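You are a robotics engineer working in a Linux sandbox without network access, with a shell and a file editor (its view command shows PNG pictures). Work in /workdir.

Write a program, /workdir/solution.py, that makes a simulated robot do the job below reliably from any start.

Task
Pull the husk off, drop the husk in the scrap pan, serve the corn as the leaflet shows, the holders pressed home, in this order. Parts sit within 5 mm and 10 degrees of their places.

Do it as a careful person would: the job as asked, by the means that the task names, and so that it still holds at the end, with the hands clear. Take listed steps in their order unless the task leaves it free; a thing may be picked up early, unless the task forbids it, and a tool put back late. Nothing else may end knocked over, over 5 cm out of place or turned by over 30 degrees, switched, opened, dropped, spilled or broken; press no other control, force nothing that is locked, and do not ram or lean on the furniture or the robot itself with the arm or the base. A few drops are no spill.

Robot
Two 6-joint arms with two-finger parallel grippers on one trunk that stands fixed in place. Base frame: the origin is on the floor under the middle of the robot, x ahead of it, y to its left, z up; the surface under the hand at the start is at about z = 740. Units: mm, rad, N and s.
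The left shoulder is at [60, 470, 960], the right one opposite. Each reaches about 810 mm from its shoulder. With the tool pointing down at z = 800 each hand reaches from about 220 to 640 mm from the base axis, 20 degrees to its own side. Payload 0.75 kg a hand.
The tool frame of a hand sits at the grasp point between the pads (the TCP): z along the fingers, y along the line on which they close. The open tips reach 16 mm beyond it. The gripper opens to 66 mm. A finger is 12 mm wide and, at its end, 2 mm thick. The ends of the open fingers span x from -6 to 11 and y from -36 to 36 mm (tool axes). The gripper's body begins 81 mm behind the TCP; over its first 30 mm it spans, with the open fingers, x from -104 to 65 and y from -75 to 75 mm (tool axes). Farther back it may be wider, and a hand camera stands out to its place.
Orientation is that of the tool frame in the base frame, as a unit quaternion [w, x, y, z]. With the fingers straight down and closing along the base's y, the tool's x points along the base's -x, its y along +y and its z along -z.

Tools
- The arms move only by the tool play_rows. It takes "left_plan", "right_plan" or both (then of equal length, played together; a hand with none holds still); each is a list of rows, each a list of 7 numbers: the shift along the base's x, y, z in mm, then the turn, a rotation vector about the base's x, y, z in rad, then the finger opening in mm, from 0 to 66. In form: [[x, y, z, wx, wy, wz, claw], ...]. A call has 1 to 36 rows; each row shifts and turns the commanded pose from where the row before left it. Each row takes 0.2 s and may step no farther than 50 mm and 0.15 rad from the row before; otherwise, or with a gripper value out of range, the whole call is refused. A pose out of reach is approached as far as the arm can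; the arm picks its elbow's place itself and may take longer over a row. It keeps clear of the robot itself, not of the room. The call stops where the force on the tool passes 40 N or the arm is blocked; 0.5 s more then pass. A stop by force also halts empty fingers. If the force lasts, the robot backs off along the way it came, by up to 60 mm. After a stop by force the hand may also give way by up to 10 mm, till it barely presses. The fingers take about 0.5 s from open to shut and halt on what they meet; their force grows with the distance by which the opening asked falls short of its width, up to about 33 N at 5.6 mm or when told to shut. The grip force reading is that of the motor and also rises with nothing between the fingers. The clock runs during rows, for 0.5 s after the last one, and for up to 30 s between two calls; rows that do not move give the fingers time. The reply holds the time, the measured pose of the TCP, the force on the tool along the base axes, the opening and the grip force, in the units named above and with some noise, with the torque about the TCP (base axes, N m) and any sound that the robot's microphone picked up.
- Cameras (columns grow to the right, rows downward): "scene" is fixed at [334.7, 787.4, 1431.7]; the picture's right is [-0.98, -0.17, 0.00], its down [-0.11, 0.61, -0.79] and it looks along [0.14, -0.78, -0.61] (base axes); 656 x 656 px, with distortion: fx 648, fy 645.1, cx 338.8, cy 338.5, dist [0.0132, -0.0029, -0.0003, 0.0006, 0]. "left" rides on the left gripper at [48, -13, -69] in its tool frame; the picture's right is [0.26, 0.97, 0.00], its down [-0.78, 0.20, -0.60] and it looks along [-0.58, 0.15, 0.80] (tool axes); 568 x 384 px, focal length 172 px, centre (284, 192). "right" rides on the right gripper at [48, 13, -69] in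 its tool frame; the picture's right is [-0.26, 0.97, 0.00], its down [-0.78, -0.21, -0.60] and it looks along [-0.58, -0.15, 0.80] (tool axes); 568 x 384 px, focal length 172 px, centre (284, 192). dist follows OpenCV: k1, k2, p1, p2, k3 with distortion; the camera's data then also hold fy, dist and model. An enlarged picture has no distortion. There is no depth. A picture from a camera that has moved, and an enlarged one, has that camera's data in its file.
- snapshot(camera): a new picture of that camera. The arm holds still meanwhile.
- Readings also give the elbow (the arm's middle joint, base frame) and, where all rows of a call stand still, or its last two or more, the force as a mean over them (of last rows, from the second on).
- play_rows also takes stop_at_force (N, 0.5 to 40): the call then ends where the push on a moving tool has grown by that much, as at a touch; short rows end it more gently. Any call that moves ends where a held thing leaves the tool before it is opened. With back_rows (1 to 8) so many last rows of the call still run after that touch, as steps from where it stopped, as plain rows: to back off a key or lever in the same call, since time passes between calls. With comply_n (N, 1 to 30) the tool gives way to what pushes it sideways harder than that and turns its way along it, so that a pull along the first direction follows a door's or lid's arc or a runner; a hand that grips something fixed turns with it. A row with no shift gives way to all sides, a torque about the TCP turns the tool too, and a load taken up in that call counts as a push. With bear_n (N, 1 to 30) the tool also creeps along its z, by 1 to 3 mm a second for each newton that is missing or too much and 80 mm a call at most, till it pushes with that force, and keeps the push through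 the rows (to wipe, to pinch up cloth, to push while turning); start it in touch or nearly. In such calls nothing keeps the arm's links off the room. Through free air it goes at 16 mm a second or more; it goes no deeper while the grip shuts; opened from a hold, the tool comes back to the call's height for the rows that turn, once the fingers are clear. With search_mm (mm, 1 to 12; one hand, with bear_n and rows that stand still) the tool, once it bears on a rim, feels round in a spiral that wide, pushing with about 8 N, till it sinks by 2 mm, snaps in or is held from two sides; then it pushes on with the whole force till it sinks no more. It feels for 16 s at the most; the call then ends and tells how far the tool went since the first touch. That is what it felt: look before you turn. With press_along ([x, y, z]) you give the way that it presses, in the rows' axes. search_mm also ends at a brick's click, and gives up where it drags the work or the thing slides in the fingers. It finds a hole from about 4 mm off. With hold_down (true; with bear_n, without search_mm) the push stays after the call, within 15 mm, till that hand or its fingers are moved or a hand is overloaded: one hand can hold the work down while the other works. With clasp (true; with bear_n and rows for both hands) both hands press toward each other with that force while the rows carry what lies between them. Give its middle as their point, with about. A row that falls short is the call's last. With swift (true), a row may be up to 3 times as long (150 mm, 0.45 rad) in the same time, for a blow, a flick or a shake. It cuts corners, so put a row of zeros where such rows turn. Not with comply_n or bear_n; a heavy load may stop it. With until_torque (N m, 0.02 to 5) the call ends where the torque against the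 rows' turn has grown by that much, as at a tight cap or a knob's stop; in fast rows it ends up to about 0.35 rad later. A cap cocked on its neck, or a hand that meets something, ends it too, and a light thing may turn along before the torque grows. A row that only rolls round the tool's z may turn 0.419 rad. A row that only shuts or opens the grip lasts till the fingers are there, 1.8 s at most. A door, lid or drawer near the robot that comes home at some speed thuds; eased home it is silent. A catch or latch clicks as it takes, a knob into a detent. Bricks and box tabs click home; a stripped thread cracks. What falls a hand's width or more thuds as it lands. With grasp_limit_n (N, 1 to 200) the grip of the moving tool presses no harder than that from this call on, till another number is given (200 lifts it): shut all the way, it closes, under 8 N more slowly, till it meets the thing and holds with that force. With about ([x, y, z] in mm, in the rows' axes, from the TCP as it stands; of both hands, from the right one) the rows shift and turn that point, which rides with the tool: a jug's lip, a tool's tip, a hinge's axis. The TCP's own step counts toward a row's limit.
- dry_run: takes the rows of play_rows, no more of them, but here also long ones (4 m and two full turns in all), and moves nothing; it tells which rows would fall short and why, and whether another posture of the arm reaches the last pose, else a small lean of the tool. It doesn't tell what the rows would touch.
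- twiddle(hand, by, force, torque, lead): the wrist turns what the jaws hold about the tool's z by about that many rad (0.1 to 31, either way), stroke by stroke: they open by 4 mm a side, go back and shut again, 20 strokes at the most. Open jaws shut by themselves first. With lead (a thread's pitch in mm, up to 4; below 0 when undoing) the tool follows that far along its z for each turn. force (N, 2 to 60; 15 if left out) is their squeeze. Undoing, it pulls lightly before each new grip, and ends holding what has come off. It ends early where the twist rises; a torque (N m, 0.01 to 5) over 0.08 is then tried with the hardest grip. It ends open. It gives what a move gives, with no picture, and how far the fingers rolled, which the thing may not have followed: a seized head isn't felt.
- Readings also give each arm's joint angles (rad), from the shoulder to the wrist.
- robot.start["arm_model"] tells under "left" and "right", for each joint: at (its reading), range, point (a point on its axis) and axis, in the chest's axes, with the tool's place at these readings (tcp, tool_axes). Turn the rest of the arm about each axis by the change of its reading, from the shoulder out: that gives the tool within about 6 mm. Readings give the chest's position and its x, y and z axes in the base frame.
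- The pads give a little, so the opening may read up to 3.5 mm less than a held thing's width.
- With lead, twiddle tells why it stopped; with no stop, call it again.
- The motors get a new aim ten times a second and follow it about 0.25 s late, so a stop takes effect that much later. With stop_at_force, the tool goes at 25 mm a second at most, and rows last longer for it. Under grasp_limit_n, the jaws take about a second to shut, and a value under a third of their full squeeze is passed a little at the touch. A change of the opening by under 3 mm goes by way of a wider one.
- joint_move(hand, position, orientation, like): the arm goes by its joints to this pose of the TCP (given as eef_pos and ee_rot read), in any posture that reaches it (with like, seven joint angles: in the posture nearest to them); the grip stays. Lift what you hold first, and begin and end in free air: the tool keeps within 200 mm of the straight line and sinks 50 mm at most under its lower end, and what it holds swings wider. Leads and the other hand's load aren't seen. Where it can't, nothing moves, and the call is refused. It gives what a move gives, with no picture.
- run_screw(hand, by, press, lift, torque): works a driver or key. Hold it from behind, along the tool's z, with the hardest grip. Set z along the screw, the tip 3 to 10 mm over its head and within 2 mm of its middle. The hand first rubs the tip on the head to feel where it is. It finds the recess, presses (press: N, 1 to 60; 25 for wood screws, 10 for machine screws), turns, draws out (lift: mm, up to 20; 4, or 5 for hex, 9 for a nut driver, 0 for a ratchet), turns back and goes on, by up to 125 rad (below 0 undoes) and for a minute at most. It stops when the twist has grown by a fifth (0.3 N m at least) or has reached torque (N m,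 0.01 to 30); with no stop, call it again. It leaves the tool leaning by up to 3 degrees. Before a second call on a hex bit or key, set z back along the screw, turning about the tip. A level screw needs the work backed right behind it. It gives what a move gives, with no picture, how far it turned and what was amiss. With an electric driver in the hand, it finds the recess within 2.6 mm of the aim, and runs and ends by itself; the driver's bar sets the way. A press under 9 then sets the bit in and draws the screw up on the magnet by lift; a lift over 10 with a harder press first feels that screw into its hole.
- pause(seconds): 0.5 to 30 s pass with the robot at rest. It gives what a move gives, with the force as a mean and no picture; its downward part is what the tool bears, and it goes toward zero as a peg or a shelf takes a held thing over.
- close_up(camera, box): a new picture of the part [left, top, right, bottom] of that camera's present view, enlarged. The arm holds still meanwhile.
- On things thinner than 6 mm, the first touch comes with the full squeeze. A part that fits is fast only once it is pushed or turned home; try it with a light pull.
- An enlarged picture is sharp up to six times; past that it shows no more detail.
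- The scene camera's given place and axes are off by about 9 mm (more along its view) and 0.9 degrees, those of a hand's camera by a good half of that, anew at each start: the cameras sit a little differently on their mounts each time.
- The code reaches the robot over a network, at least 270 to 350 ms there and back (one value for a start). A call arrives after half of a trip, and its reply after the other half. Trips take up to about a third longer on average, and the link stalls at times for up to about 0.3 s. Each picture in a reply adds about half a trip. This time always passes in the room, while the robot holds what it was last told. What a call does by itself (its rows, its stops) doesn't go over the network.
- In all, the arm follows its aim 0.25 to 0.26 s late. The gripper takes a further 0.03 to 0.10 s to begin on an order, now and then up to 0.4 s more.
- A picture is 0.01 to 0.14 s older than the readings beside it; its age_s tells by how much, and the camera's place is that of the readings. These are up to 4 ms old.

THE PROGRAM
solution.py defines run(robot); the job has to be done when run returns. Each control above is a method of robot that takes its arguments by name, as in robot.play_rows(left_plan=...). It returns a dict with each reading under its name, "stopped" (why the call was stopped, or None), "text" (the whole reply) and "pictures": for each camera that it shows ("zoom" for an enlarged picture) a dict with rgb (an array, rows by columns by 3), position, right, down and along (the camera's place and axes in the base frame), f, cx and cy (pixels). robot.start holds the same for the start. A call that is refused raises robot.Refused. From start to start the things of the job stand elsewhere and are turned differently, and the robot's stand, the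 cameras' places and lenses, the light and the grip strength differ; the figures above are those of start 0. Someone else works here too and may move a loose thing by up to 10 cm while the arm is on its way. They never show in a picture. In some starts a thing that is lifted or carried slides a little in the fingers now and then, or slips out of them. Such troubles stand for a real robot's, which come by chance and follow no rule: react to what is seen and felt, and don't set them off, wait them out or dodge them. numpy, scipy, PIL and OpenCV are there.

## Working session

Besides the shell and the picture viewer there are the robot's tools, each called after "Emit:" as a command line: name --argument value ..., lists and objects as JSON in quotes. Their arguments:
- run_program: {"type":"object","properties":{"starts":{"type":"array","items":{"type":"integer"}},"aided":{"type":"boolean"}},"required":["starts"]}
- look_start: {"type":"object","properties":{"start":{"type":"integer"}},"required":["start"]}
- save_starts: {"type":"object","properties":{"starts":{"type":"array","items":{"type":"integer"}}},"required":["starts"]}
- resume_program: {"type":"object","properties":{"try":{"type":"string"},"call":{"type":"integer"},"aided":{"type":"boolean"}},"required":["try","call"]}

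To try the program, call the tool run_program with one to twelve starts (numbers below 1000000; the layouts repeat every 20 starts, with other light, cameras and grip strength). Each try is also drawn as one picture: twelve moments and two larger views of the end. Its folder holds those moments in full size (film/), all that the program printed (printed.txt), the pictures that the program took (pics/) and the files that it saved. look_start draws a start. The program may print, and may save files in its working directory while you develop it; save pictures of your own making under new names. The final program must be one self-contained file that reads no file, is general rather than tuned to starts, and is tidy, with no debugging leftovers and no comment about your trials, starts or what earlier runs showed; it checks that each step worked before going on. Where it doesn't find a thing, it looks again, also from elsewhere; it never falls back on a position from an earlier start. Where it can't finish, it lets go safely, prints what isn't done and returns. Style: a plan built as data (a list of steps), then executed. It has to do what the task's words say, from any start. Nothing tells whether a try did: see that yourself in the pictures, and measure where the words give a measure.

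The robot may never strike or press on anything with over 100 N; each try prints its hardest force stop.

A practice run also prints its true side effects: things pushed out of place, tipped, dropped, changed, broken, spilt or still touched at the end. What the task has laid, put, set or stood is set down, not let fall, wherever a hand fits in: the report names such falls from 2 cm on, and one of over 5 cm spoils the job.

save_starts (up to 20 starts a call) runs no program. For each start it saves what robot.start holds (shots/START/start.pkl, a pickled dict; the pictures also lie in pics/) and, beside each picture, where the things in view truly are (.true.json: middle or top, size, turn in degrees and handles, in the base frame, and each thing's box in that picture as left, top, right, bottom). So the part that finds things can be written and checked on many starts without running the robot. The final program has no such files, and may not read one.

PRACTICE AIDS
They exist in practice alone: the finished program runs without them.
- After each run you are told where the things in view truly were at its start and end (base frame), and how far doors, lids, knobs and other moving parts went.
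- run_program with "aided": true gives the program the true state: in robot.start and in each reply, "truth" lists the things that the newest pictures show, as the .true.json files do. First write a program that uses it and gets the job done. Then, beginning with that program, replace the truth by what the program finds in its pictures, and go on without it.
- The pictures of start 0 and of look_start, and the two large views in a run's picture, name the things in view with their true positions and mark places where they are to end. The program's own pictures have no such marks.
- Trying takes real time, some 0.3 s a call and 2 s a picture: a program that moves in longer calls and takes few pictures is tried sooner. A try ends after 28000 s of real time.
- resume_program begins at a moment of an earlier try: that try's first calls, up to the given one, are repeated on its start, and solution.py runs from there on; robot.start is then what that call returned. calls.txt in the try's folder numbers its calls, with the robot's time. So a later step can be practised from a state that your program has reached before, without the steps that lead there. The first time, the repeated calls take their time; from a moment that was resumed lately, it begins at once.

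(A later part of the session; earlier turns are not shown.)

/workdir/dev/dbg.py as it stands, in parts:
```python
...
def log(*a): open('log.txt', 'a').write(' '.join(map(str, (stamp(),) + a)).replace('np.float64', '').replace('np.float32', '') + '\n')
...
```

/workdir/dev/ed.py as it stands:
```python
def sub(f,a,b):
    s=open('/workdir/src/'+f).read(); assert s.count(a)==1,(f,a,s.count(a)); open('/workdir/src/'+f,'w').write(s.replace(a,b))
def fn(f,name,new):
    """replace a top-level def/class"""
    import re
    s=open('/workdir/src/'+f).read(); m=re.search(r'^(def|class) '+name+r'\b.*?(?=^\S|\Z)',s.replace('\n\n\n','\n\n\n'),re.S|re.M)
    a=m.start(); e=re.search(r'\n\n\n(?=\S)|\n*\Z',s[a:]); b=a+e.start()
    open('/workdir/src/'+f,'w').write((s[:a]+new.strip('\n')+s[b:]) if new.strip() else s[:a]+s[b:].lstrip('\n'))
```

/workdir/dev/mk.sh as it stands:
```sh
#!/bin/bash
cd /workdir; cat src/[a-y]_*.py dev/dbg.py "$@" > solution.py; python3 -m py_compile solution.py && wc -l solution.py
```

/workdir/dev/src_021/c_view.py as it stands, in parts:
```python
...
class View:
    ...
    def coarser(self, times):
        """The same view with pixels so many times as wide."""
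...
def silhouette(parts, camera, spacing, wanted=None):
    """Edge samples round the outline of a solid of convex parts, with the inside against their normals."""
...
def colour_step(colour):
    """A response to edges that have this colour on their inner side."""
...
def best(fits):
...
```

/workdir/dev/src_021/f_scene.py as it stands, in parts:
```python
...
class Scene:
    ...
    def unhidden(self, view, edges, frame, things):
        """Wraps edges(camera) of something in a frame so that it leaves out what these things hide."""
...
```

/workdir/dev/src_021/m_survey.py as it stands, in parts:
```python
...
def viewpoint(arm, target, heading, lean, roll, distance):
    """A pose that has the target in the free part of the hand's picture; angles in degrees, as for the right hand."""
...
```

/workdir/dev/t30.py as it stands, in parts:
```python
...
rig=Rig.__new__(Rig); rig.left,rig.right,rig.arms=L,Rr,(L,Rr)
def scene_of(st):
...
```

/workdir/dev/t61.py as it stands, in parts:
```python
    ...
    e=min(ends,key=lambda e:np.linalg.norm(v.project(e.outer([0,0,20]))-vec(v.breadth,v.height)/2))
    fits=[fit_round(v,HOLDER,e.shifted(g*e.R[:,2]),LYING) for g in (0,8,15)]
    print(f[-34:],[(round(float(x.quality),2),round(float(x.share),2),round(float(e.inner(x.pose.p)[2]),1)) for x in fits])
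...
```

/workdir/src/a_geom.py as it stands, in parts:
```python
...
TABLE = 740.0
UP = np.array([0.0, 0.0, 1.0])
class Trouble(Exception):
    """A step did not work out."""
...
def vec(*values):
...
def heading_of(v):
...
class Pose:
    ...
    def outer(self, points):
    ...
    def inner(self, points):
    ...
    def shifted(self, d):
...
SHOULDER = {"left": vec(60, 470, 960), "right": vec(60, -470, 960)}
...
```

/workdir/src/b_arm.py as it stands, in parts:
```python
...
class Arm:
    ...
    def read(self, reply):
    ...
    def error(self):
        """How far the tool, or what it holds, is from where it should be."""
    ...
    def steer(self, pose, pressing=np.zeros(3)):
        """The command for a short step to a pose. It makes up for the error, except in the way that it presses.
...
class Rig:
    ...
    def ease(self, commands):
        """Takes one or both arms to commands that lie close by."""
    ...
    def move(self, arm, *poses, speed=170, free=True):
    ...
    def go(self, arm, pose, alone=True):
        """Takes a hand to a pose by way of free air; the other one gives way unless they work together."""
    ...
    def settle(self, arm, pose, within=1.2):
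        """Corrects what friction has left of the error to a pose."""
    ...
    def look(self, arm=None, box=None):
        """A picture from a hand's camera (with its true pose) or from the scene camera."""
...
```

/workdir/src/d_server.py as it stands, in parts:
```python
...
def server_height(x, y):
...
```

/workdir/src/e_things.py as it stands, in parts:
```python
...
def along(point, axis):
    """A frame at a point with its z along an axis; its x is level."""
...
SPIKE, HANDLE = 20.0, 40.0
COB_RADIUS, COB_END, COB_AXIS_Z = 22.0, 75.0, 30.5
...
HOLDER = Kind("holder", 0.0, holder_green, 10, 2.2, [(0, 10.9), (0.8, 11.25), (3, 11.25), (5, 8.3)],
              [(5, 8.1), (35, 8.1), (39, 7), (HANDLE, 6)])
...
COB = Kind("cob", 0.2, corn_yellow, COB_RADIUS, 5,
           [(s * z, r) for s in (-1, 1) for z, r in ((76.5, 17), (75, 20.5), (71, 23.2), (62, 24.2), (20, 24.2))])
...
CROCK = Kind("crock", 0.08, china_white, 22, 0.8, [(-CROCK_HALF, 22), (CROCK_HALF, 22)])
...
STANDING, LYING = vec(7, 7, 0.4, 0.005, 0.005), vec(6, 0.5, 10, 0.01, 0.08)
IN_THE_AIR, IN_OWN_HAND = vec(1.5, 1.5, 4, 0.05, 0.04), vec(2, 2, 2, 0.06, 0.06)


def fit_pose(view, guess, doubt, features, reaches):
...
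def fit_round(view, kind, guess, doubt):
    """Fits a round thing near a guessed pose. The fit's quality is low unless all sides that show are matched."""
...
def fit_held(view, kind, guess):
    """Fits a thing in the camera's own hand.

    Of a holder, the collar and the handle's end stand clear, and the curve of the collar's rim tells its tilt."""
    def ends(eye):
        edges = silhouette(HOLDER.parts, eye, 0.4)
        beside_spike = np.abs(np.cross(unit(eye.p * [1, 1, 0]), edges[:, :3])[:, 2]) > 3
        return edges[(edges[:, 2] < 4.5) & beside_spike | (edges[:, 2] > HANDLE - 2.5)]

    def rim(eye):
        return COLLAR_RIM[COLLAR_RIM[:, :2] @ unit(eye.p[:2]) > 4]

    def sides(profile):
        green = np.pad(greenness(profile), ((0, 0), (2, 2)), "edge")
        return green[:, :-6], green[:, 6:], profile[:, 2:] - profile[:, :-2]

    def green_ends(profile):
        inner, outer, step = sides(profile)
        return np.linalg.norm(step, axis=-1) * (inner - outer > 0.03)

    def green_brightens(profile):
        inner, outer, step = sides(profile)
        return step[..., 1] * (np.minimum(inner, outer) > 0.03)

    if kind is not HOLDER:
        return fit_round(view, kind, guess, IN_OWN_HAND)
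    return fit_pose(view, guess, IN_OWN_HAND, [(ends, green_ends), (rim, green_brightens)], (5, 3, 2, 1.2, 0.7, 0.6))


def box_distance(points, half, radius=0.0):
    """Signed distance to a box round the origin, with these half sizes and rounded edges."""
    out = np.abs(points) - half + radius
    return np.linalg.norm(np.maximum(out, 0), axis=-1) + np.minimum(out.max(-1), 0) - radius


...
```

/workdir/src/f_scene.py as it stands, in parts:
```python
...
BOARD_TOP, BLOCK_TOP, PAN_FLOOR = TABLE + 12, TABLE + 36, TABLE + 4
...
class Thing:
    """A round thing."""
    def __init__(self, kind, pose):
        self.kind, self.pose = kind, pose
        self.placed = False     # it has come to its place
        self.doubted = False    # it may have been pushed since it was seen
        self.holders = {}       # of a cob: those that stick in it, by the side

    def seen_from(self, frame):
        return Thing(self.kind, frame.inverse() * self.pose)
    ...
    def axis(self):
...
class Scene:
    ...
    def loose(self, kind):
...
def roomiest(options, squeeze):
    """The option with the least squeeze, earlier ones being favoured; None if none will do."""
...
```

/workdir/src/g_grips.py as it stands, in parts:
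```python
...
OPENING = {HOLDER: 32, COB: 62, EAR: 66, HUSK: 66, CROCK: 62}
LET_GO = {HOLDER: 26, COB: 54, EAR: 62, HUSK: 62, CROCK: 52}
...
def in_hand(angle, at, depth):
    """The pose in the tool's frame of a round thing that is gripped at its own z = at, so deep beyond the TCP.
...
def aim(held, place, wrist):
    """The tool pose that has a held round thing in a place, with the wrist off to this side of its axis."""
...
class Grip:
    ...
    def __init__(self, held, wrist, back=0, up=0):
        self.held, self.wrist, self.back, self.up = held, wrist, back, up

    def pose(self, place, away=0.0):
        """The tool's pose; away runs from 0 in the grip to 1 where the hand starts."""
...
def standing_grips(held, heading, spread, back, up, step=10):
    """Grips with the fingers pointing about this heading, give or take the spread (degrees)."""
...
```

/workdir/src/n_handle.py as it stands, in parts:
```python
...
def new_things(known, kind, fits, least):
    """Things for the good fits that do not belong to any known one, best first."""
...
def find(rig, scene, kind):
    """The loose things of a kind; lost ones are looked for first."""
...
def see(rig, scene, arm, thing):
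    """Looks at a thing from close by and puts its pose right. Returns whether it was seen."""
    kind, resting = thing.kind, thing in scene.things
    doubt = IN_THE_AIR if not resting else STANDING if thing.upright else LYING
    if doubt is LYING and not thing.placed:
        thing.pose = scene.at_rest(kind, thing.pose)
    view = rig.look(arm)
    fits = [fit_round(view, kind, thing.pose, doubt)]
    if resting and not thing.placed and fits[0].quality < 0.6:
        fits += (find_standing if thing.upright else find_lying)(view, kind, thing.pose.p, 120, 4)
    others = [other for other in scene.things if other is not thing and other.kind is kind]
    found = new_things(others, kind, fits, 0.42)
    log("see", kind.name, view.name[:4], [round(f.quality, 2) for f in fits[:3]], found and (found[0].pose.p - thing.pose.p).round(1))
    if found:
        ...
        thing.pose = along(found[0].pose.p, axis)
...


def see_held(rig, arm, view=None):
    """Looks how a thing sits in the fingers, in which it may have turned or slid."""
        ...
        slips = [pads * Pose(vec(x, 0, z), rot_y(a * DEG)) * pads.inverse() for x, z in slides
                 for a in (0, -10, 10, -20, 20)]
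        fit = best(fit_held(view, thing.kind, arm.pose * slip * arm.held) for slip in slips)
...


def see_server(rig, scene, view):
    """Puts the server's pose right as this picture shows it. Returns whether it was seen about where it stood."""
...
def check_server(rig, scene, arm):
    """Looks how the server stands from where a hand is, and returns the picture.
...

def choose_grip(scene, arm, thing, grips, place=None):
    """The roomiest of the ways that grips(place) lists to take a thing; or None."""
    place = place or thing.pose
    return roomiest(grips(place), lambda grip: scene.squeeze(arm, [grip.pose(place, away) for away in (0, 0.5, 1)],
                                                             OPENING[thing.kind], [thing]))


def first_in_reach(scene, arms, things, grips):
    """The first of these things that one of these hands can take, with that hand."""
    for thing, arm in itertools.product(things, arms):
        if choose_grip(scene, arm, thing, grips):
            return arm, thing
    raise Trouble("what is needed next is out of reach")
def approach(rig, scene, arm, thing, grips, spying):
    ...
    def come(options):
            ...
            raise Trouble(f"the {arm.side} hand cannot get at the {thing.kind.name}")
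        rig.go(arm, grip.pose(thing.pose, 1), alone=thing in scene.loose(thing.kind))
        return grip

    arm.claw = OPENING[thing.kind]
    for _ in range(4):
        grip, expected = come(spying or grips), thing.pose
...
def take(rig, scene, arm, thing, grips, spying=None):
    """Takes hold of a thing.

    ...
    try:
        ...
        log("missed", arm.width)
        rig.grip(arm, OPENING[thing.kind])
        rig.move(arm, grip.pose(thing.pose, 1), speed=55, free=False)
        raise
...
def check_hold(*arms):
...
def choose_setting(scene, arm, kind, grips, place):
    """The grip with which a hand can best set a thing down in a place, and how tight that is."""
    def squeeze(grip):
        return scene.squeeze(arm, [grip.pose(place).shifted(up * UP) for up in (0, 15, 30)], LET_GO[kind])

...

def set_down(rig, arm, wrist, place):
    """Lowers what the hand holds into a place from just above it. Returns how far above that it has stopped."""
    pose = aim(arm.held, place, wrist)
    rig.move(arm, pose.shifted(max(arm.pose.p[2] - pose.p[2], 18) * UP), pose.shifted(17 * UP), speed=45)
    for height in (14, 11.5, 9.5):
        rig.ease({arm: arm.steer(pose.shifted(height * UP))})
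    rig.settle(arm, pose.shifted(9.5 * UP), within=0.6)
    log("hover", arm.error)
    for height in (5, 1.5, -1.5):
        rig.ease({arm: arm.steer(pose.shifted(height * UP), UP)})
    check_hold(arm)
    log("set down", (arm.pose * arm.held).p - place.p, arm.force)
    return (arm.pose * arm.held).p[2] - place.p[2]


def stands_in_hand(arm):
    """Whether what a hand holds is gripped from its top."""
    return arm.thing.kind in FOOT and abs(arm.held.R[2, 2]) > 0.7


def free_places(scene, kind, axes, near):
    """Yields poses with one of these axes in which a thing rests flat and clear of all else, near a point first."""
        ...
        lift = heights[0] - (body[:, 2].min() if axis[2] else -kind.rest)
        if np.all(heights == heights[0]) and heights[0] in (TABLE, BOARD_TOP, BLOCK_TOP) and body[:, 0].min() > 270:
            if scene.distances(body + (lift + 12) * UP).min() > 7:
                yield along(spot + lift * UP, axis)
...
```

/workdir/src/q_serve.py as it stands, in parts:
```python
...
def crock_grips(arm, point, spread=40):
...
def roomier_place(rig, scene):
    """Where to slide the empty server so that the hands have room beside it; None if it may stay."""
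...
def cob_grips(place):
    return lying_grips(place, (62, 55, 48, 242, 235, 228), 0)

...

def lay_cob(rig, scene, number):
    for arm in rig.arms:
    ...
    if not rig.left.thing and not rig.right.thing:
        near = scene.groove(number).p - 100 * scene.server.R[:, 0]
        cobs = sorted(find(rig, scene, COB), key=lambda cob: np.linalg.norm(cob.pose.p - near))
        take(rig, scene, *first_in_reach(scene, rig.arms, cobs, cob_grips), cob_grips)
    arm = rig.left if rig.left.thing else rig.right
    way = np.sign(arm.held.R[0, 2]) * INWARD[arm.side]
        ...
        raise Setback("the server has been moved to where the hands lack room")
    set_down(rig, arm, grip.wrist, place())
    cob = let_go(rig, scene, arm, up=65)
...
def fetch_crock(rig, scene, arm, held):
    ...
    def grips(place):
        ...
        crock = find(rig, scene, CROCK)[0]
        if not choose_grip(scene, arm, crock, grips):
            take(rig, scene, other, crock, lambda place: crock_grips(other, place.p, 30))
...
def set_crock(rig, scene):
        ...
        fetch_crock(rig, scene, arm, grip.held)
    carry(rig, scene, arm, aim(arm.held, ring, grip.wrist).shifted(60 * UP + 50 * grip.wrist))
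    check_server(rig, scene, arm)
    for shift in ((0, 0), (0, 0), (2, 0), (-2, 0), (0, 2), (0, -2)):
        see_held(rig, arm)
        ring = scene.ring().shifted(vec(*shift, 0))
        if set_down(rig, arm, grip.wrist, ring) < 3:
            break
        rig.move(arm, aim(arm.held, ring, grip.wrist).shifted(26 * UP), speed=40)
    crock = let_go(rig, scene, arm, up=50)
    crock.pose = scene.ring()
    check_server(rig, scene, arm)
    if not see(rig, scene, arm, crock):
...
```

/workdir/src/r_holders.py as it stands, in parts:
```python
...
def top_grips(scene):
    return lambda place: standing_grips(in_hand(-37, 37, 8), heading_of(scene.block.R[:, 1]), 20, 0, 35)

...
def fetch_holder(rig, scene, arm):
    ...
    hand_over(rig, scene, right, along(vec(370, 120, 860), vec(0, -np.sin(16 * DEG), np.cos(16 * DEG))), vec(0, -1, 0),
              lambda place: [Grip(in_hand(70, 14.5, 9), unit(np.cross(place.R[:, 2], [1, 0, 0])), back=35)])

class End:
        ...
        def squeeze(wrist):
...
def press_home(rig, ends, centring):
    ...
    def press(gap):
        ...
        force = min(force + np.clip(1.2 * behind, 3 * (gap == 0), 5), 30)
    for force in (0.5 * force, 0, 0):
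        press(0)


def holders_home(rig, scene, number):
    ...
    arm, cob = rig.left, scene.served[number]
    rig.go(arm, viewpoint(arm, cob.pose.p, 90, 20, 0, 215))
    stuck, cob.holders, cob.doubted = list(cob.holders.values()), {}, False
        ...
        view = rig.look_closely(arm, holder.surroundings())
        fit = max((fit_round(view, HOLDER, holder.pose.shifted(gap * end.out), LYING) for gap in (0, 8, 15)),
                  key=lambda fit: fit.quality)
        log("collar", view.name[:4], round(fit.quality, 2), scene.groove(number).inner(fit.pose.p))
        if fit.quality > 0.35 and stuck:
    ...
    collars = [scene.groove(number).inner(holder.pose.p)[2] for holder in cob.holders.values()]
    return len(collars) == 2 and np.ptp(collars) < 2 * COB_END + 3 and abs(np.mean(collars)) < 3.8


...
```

View /workdir/runs/026_start58/film.png

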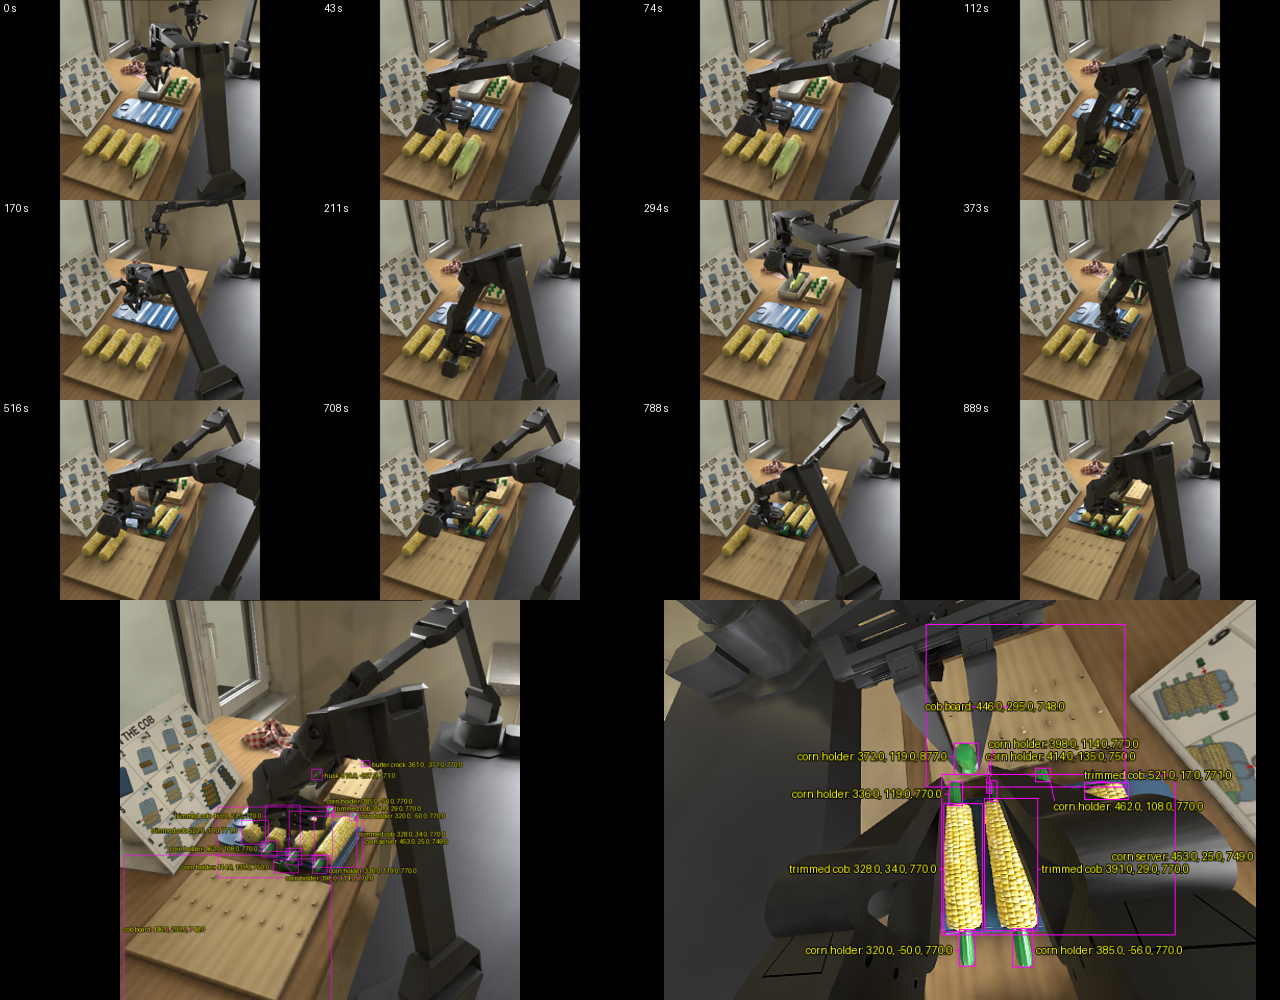

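```bash
cd /workdir; sed -n '/403s #208/,/452s #233/p' runs/026_start40/log.txt | grep -v "File\|\^\^\|~~\|^    \|^$\|Traceback\|^<run" | cut -c1-150; grep -l "slipped" runs/*/log.txt; cat > dev/e1.py <<'E'
exec(open('/workdir/dev/ed.py').read())
# ---- held crock: position only
sub('e_things.py','''IN_THE_AIR, IN_OWN_HAND = vec(1.5, 1.5, 4, 0.05, 0.04), vec(2, 2, 2, 0.06, 0.06)
''','''IN_THE_AIR, IN_OWN_HAND = vec(1.5, 1.5, 4, 0.05, 0.04), vec(2, 2, 2, 0.06, 0.06)
HANGING = vec(2, 2, 1.5, 0.005, 0.005)
''')
sub('e_things.py','''    Of a holder, the collar and the handle's end stand clear, and the curve of the collar's rim tells its tilt."""''',
'''    Of a holder, the collar and the handle's end stand clear, and the curve of the collar's rim tells its tilt.
    The crock is seen from its top, which does not tell its tilt; it hangs as it stood."""''')
sub('e_things.py','''        return fit_round(view, kind, guess, IN_OWN_HAND)
''','''        return fit_round(view, kind, guess, HANGING if kind is CROCK else IN_OWN_HAND)
''')
sub('e_things.py','''def box_distance(''','''def fit_stuck(view, guess):
    """Fits a holder that sticks in a cob, by the part of its handle that the cob does not hide."""
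    def handle(eye):
        edges = silhouette(HOLDER.parts, eye, 0.8)
        return edges[edges[:, 2] > HANDLE / 2]

    view = view.coarser(max(1, HOLDER.rough / 2 * view.f / np.linalg.norm(guess.p - view.pose.p)))
    features = [(unhidden(view, handle), colour_step(holder_green))]
    fit = best(fit_pose(view, guess.shifted(mm * guess.R[:, 2]), LYING, features, (8, 5, 3, 2.2, 2.2))
               for mm in (0, -6, 8, 15))
    if fit.score:
        tip = fit.points[:, 2] > HANDLE - 1.5
        fit.quality = min(fit.share, fit.good[tip].sum() / (tip.sum() + 4))
    return fit


def box_distance(''')
sub('n_handle.py','''    fits = [fit_round(view, kind, thing.pose, doubt)]
''','''    fits = [fit_stuck(view, thing.pose) if kind is HOLDER and thing.placed else fit_round(view, kind, thing.pose, doubt)]
''')
sub('n_handle.py','found = new_things(others, kind, fits, 0.42)','found = new_things(others, kind, fits, 0.35 if kind is HOLDER else 0.42)')
sub('n_handle.py','''                 for a in (0, -10, 10, -20, 20)]''','''                 for a in ([0] if thing.kind is CROCK else [0, -10, 10, -20, 20])]''')
# ---- narrower opening where the wide one does not fit
fn('n_handle.py','choose_grip','''
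def choose_grip(scene, arm, thing, grips, place=None):
    """The roomiest of the ways that grips(place) lists to take a thing, with its opening; or None."""
    place = place or thing.pose
    for width in (OPENING[thing.kind], LET_GO[thing.kind]):
        grip = roomiest(grips(place), lambda grip: scene.squeeze(
            arm, [grip.pose(place, away) for away in (0, 0.5, 1)], width, [thing]))
        if grip:
            grip.width = width
            return grip
    return None
''')
sub('n_handle.py','''        rig.go(arm, grip.pose(thing.pose, 1), alone=thing in scene.loose(thing.kind))
        return grip

    arm.claw = OPENING[thing.kind]
''','''        arm.claw = grip.width
        rig.go(arm, grip.pose(thing.pose, 1), alone=thing in scene.loose(thing.kind))
        return grip

''')
sub('n_handle.py','''        rig.grip(arm, OPENING[thing.kind])
''','''        rig.grip(arm, grip.width)
''')
sub('g_grips.py','''        self.held, self.wrist, self.back, self.up = held, wrist, back, up
''','''        self.held, self.wrist, self.back, self.up = held, wrist, back, up
        self.width = None      # the opening that is chosen for it
''')
sub('n_handle.py','for up in (0, 15, 30)], LET_GO[kind])','for up in (1.5, 20, 45)], LET_GO[kind])')
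fn('n_handle.py','set_down','''
def set_down(rig, arm, wrist, place):
    """Lowers what the hand holds into a place until it touches. Returns how far above the place that is."""
    pose = aim(arm.held, place, wrist)
    rig.move(arm, pose.shifted(np.clip(arm.pose.p[2] - pose.p[2], 18, 45) * UP), pose.shifted(17 * UP), speed=45)
    if arm.error[2] > 8:
        raise Trouble(f"something is in the way of the {arm.thing.kind.name}")
    for height in (14, 11.5, 9.5):
        rig.ease({arm: arm.steer(pose.shifted(height * UP))})
    rig.settle(arm, pose.shifted(9.5 * UP), within=0.6)
    log("hover", arm.error)
    for height in (7, 4.5, 2, -0.5, -3):
        rig.ease({arm: arm.steer(pose.shifted(height * UP), UP)})
        if arm.error[2] > 1.2:
            break
    check_hold(arm)
    log("set down", height, (arm.pose * arm.held).p - place.p, arm.force)
    return (arm.pose * arm.held).p[2] - place.p[2]
''')
sub('p_husk.py','> 0.09','> 0.04')
sub('q_serve.py','(62, 55, 48, 242, 235, 228), 0)','(62, 55, 48, 242, 235, 228), 0, depth=8.5)')
sub('q_serve.py','''        near = scene.groove(number).p - 100 * scene.server.R[:, 0]
        cobs = sorted(find(rig, scene, COB), key=lambda cob: np.linalg.norm(cob.pose.p - near))
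        take(rig, scene, *first_in_reach(scene, rig.arms, cobs, cob_grips), cob_grips)
''','''        take(rig, scene, *first_in_reach(scene, rig.arms, next_cobs(rig, scene, number), cob_grips), cob_grips)
''')
sub('q_serve.py','''def lay_cob(''','''def next_cobs(rig, scene, number):
    """The cobs that may go into a groove, the handiest first. One that lies astray on the server must be next."""
    cobs, groove = find(rig, scene, COB), scene.groove(number).p
    if any(thing.kind is COB for thing in scene.lost):
        raise Trouble("a cob is missing")
    astray = [cob for cob in cobs if server_height(*scene.server.inner(cob.pose.p)[:2]) > 0]
    if astray:
        return [min(astray, key=lambda cob: np.linalg.norm(cob.pose.p - groove))]
    return sorted(cobs, key=lambda cob: np.linalg.norm(cob.pose.p - groove + 100 * scene.server.R[:, 0]))


def lay_cob(''')
sub('q_serve.py','shifted(60 * UP + 50 * grip.wrist)','shifted(66 * UP + 50 * grip.wrist)')
sub('q_serve.py','((0, 0), (0, 0), (2, 0), (-2, 0), (0, 2), (0, -2))','((0, 0), (0, 0), (2, 0), (-2, 0), (0, 2), (0, -2), (0, 0))')
sub('q_serve.py','''        see_held(rig, arm)
        ring = scene.ring().shifted(vec(*shift, 0))
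        if set_down(rig, arm, grip.wrist, ring) < 3:
            break
        rig.move(arm, aim(arm.held, ring, grip.wrist).shifted(26 * UP), speed=40)
''','''        ring = scene.ring().shifted(vec(*shift, 0))
        rig.move(arm, aim(arm.held, ring, grip.wrist).shifted(np.clip(
            (arm.pose * arm.held).p[2] - ring.p[2], 30, 45) * UP), speed=45, free=False)
        see_held(rig, arm, check_server(rig, scene, arm))
        if set_down(rig, arm, grip.wrist, scene.ring().shifted(vec(*shift, 0))) < 4.8:
            break
''')
# ---- holders
sub('r_holders.py','in_hand(-37, 37, 8)','in_hand(-37, 37, 10.5)')
sub('r_holders.py','in_hand(70, 14.5, 9)','in_hand(70, 14, 10.5)')
sub('r_holders.py','''    for force in (0.5 * force, 0, 0):
        press(0)
''','''    left.cob.presses += 1 + (rig.snaps >= snaps)
    for force in (0.5 * force, 0, 0):
        press(0)
''')
sub('f_scene.py','''        self.holders = {}       # of a cob: those that stick in it, by the side
''','''        self.holders = {}       # of a cob: those that stick in it, by the side
        self.presses = 0        # how often they have been pressed in; twice for a press in which both snapped
''')
sub('r_holders.py','viewpoint(arm, cob.pose.p, 90, 20, 0, 215)','viewpoint(arm, cob.pose.p - 15 * scene.server.R[:, 1], 90, 20, 0, 225)')
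sub('r_holders.py','''        fit = max((fit_round(view, HOLDER, holder.pose.shifted(gap * end.out), LYING) for gap in (0, 8, 15)),
                  key=lambda fit: fit.quality)
''','''        fit = fit_stuck(view, holder.pose)
''')
sub('r_holders.py','''    return len(collars) == 2 and np.ptp(collars) < 2 * COB_END + 3 and abs(np.mean(collars)) < 3.8
''','''    play = min(2.5 * cob.presses, 5)
    return len(collars) == 2 and np.ptp(collars) < 2 * COB_END + play and abs(np.mean(collars)) < 3.8
''')
E
python3 dev/e1.py; cd dev; sed -i 's/fits=\[fit_round(v,HOLDER,e.shifted(g\*e.R\[:,2\]),LYING) for g in (0,8,15)\]/fits=[fit_stuck(v,e.shifted(g*e.R[:,2])) for g in (0,-8,-14,4)]/; s/^fs=.*/fs=g1("026_start47\/v*holders_home.png")+g1("026_start40\/v*holders_home.png")+g1("026_start58\/v*holders_home.png")/' t61.py; python3 t61.py | cut -c6-12,30-
```

```text
[403s #208] see cob v046 [(0.95)] [-0.7 -1.1  0.2]
[403s #208] cob off [0.4 0.2] -0.3991726476669015
[403s #208] ===== press the holders of cob 2 home
[410s #211] see holder v047 [(0.45), (0.45), (0.41)] [-0.3 -0.7 -0. ]
[421s #218] shut right holder 14.8 [ 2.1 -0.1  2.6]
[434s #222] see holder v048 [(0.55)] [ 0.7 -0.2  0.7]
[443s #228] shut left holder 14.8 [1.6 0.6 2.2]
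[450s #232] see holder v049 [(0.42), (0.42), (0.53)] []
[450s #232] TROUBLE press the holders of cob the holder is not where it was
[452s #233] ===== press the holders of cob 2 home
runs/026_start58/log.txt
47/v054e.png [(0.88, 0.99, -0.2), (0.88, 0.99, -0.3), (0.88, 0.99, -0.3), (0.88, 0.99, -0.3)]
47/v055e.png [(0.6, 0.96, 2.2), (0.61, 0.85, 1.5), (0.7, 0.89, 1.4), (0.67, 0.97, 2.3)]
47/v060e.png [(0.87, 0.99, -0.1), (0.87, 0.99, -0.2), (0.87, 0.99, -0.1), (0.87, 0.99, -0.1)]
47/v061e.png [(0.87, 0.97, 1.6), (0.87, 0.97, 1.5), (0.87, 0.97, 1.5), (0.87, 0.97, 1.6)]
47/v079e.png [(0.88, 1.0, 0.9), (0.88, 0.99, 0.9), (0.88, 0.99, 0.9), (0.88, 0.99, 1.0)]
47/v080e.png [(0.2, 0.87, 1.6), (0.33, 0.87, 1.4), (0.0, 0.86, 1.7), (0.0, 0.84, 1.7)]
47/v085e.png [(0.88, 1.0, -1.6), (0.88, 0.99, -1.6), (0.88, 1.0, -1.6), (0.88, 0.99, -1.6)]
47/v086e.png [(0.87, 0.88, 2.6), (0.87, 0.88, 2.6), (0.87, 0.87, 2.6), (0.87, 0.89, 2.6)]
47/v104e.png [(0.88, 1.0, 0.6), (0.88, 0.99, 0.6), (0.88, 1.0, 0.6), (0.88, 0.99, 0.6)]
47/v105e.png [(0.87, 0.99, 0.2), (0.87, 0.99, 0.2), (0.87, 0.99, 0.2), (0.87, 0.99, 0.2)]
47/v110e.png [(0.88, 1.0, -0.3), (0.88, 0.99, -0.4), (0.88, 1.0, -0.4), (0.88, 0.99, -0.3)]
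47/v111e.png [(0.87, 0.99, 0.6), (0.87, 0.99, 0.6), (0.87, 0.99, 0.6), (0.87, 0.99, 0.6)]
47/v129e.png [(0.88, 1.0, -0.9), (0.88, 0.99, -1.0), (0.88, 0.99, -1.0), (0.88, 0.99, -1.0)]
47/v130e.png [(0.85, 0.99, 1.1), (0.85, 1.0, 1.1), (0.84, 0.99, 1.2), (0.85, 0.99, 1.2)]
40/v041e.png [(0.88, 1.0, -0.4), (0.88, 1.0, -0.5), (0.88, 1.0, -0.4), (0.88, 1.0, -0.4)]
40/v042e.png [(0.87, 0.98, 0.5), (0.87, 0.98, 0.5), (0.87, 0.98, 0.5), (0.87, 0.98, 0.5)]
40/v066e.png [(0.88, 1.0, -1.1), (0.88, 1.0, -1.1), (0.88, 1.0, -1.2), (0.88, 1.0, -1.1)]
40/v067e.png [(0.87, 0.97, 1.3), (0.87, 0.97, 1.3), (0.87, 0.97, 1.3), (0.87, 0.97, 1.3)]
40/v085e.png [(0.88, 0.99, -0.9), (0.88, 0.99, -0.9), (0.88, 0.99, -1.0), (0.88, 0.99, -0.8)]
40/v086e.png [(0.85, 0.96, 1.5), (0.85, 0.96, 1.5), (0.85, 0.96, 1.5), (0.85, 0.96, 1.5)]
40/v104e.png [(0.88, 1.0, 0.1), (0.88, 1.0, 0.0), (0.88, 1.0, 0.0), (0.88, 1.0, 0.1)]
40/v105e.png [(0.87, 0.99, 0.1), (0.87, 0.99, 0.1), (0.87, 0.99, 0.1), (0.87, 0.99, 0.1)]
58/v045e.png [(0.83, 0.99, 0.7), (0.83, 0.99, 0.6), (0.83, 0.99, 0.6), (0.83, 0.99, 0.6)]
58/v046e.png [(0.87, 0.98, -0.3), (0.87, 0.98, -0.3), (0.87, 0.98, -0.3), (0.87, 0.98, -0.3)]
58/v070e.png [(0.77, 0.77, -0.1), (0.77, 0.77, -0.2), (0.77, 0.77, -0.2), (0.78, 0.78, -0.2)]
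58/v071e.png [(0.87, 0.99, 0.5), (0.87, 0.99, 0.5), (0.87, 0.99, 0.5), (0.87, 0.99, 0.5)]
58/v075e.png [(0.76, 0.76, -0.3), (0.75, 0.75, -0.3), (0.76, 0.76, -0.3), (0.75, 0.75, -0.3)]
58/v076e.png [(0.87, 0.98, 0.9), (0.87, 0.97, 0.7), (0.87, 0.97, 0.7), (0.87, 0.98, 0.9)]
58/v094e.png [(0.88, 0.98, -0.2), (0.88, 0.98, -0.3), (0.88, 0.98, -0.2), (0.88, 0.98, -0.2)]
58/v095e.png [(0.87, 0.98, 0.5), (0.87, 0.98, 0.5), (0.87, 0.98, 0.5), (0.87, 0.98, 0.5)]
```

```bash
cd /workdir; cat > dev/e2.py <<'E'
exec(open('/workdir/dev/ed.py').read())
sub('q_serve.py','''        ring = scene.ring().shifted(vec(*shift, 0))
        rig.move(arm, aim(arm.held, ring, grip.wrist).shifted(np.clip(
            (arm.pose * arm.held).p[2] - ring.p[2], 30, 45) * UP), speed=45, free=False)
        see_held(rig, arm, check_server(rig, scene, arm))
''','''        rig.move(arm, aim(arm.held, scene.ring(), grip.wrist).shifted(42 * UP), speed=45, free=False)
        see_server(rig, scene, rig.look(arm))
        see_held(rig, arm)
''')
sub('n_handle.py','''        if np.all(heights == heights[0]) and heights[0] in (TABLE, BOARD_TOP, BLOCK_TOP) and body[:, 0].min() > 270:
''','''        flat = (TABLE, BLOCK_TOP) if axis[2] else (TABLE, BLOCK_TOP, BOARD_TOP)      # the cobs' board has pegs
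        if np.all(heights == heights[0]) and heights[0] in flat and body[:, 0].min() > 270:
''')
E
python3 dev/e2.py; cd dev; cat > t64.py <<'E'
exec(open('t30.py').read().rsplit('if __name__',1)[0])
for st in range(20):
    sc=scene_of(st); home=sc.server_found
    crock=sc.loose(CROCK); sc.things=sc.loose(HOLDER)
    goal=roomier_place(rig,sc) if False else None
    VERB=False; goal=roomier_place(rig,sc); sc.server=goal or home
    sc.things=[Thing(COB,sc.groove(n)) for n in range(4)]+[Thing(HOLDER,along(sc.groove(n).outer([0,0,s*75]),s*sc.groove(n).R[:,2])) for n in range(4) for s in (-1,1)]
    ring=sc.ring(); S={a:choose_setting(sc,a,CROCK,crock_grips(a,ring.p),ring) for a in rig.arms}
    arm=min(rig.arms,key=lambda a:S[a][1]+25*(a is L)); o=f'{st} crock {arm.side} {[round(s[1]) if s[0] else None for s in S.values()]}'
    if arm is L:
        grips=lambda place: standing_grips(S[arm][0].held, heading_of(place.p - SHOULDER[arm.side]), 40, 0, 45)
        held=in_hand(-35,12,8); out=[]
        for place in free_places(sc,CROCK,[UP],vec(300,100,0)):
            g,c=choose_setting(sc,Rr,CROCK,standing_grips(held,heading_of(place.p-SHOULDER['right']),30,0,0,15),place)
            if g: out.append((c+choose_setting(sc,L,CROCK,grips(place),place)[1],place.p))
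            if len(out)==25: break
        o+=f' n{len(out)} {min(out,key=lambda x:x[0]) if out else None}'
    print(o)
E
timeout 550 python3 t64.py
```

```text
0 crock right [0, 19]
1 crock left [0, None] n25 (np.float64(0.0), array([ 338., -116.,  758.]))
2 crock right [0, 4]
3 crock right [None, 22]
4 crock left [0, None] n25 (np.float64(6.952042951661772), array([314., 124., 758.]))
5 crock left [0, None] n25 (np.float64(24.34892412886901), array([302., 136., 758.]))
6 crock right [0, 17]
7 crock left [1, None] n25 (np.float64(0.0), array([302., 124., 758.]))
8 crock right [0, 22]
9 crock left [0, None] n25 (np.float64(0.0), array([ 314., -104.,  758.]))
10 crock left [1, None] n25 (np.float64(0.0), array([314., 148., 758.]))
11 crock right [0, 4]
12 crock left [0, None] n25 (np.float64(13.794535317162339), array([ 302., -128.,  758.]))
13 crock right [0, 10]
14 crock right [0, 7]
15 crock right [15, 30]
16 crock right [3, 27]
17 crock left [0, None] n25 (np.float64(12.16450693820805), array([326., 136., 758.]))
18 crock left [1, None] n25 (np.float64(1.1010223339755305), array([ 338., -104.,  758.]))
19 crock right [0, 15]
```

```bash
cd /workdir; dev/mk.sh dev/r1.py
```

```text
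2501 solution.py
```

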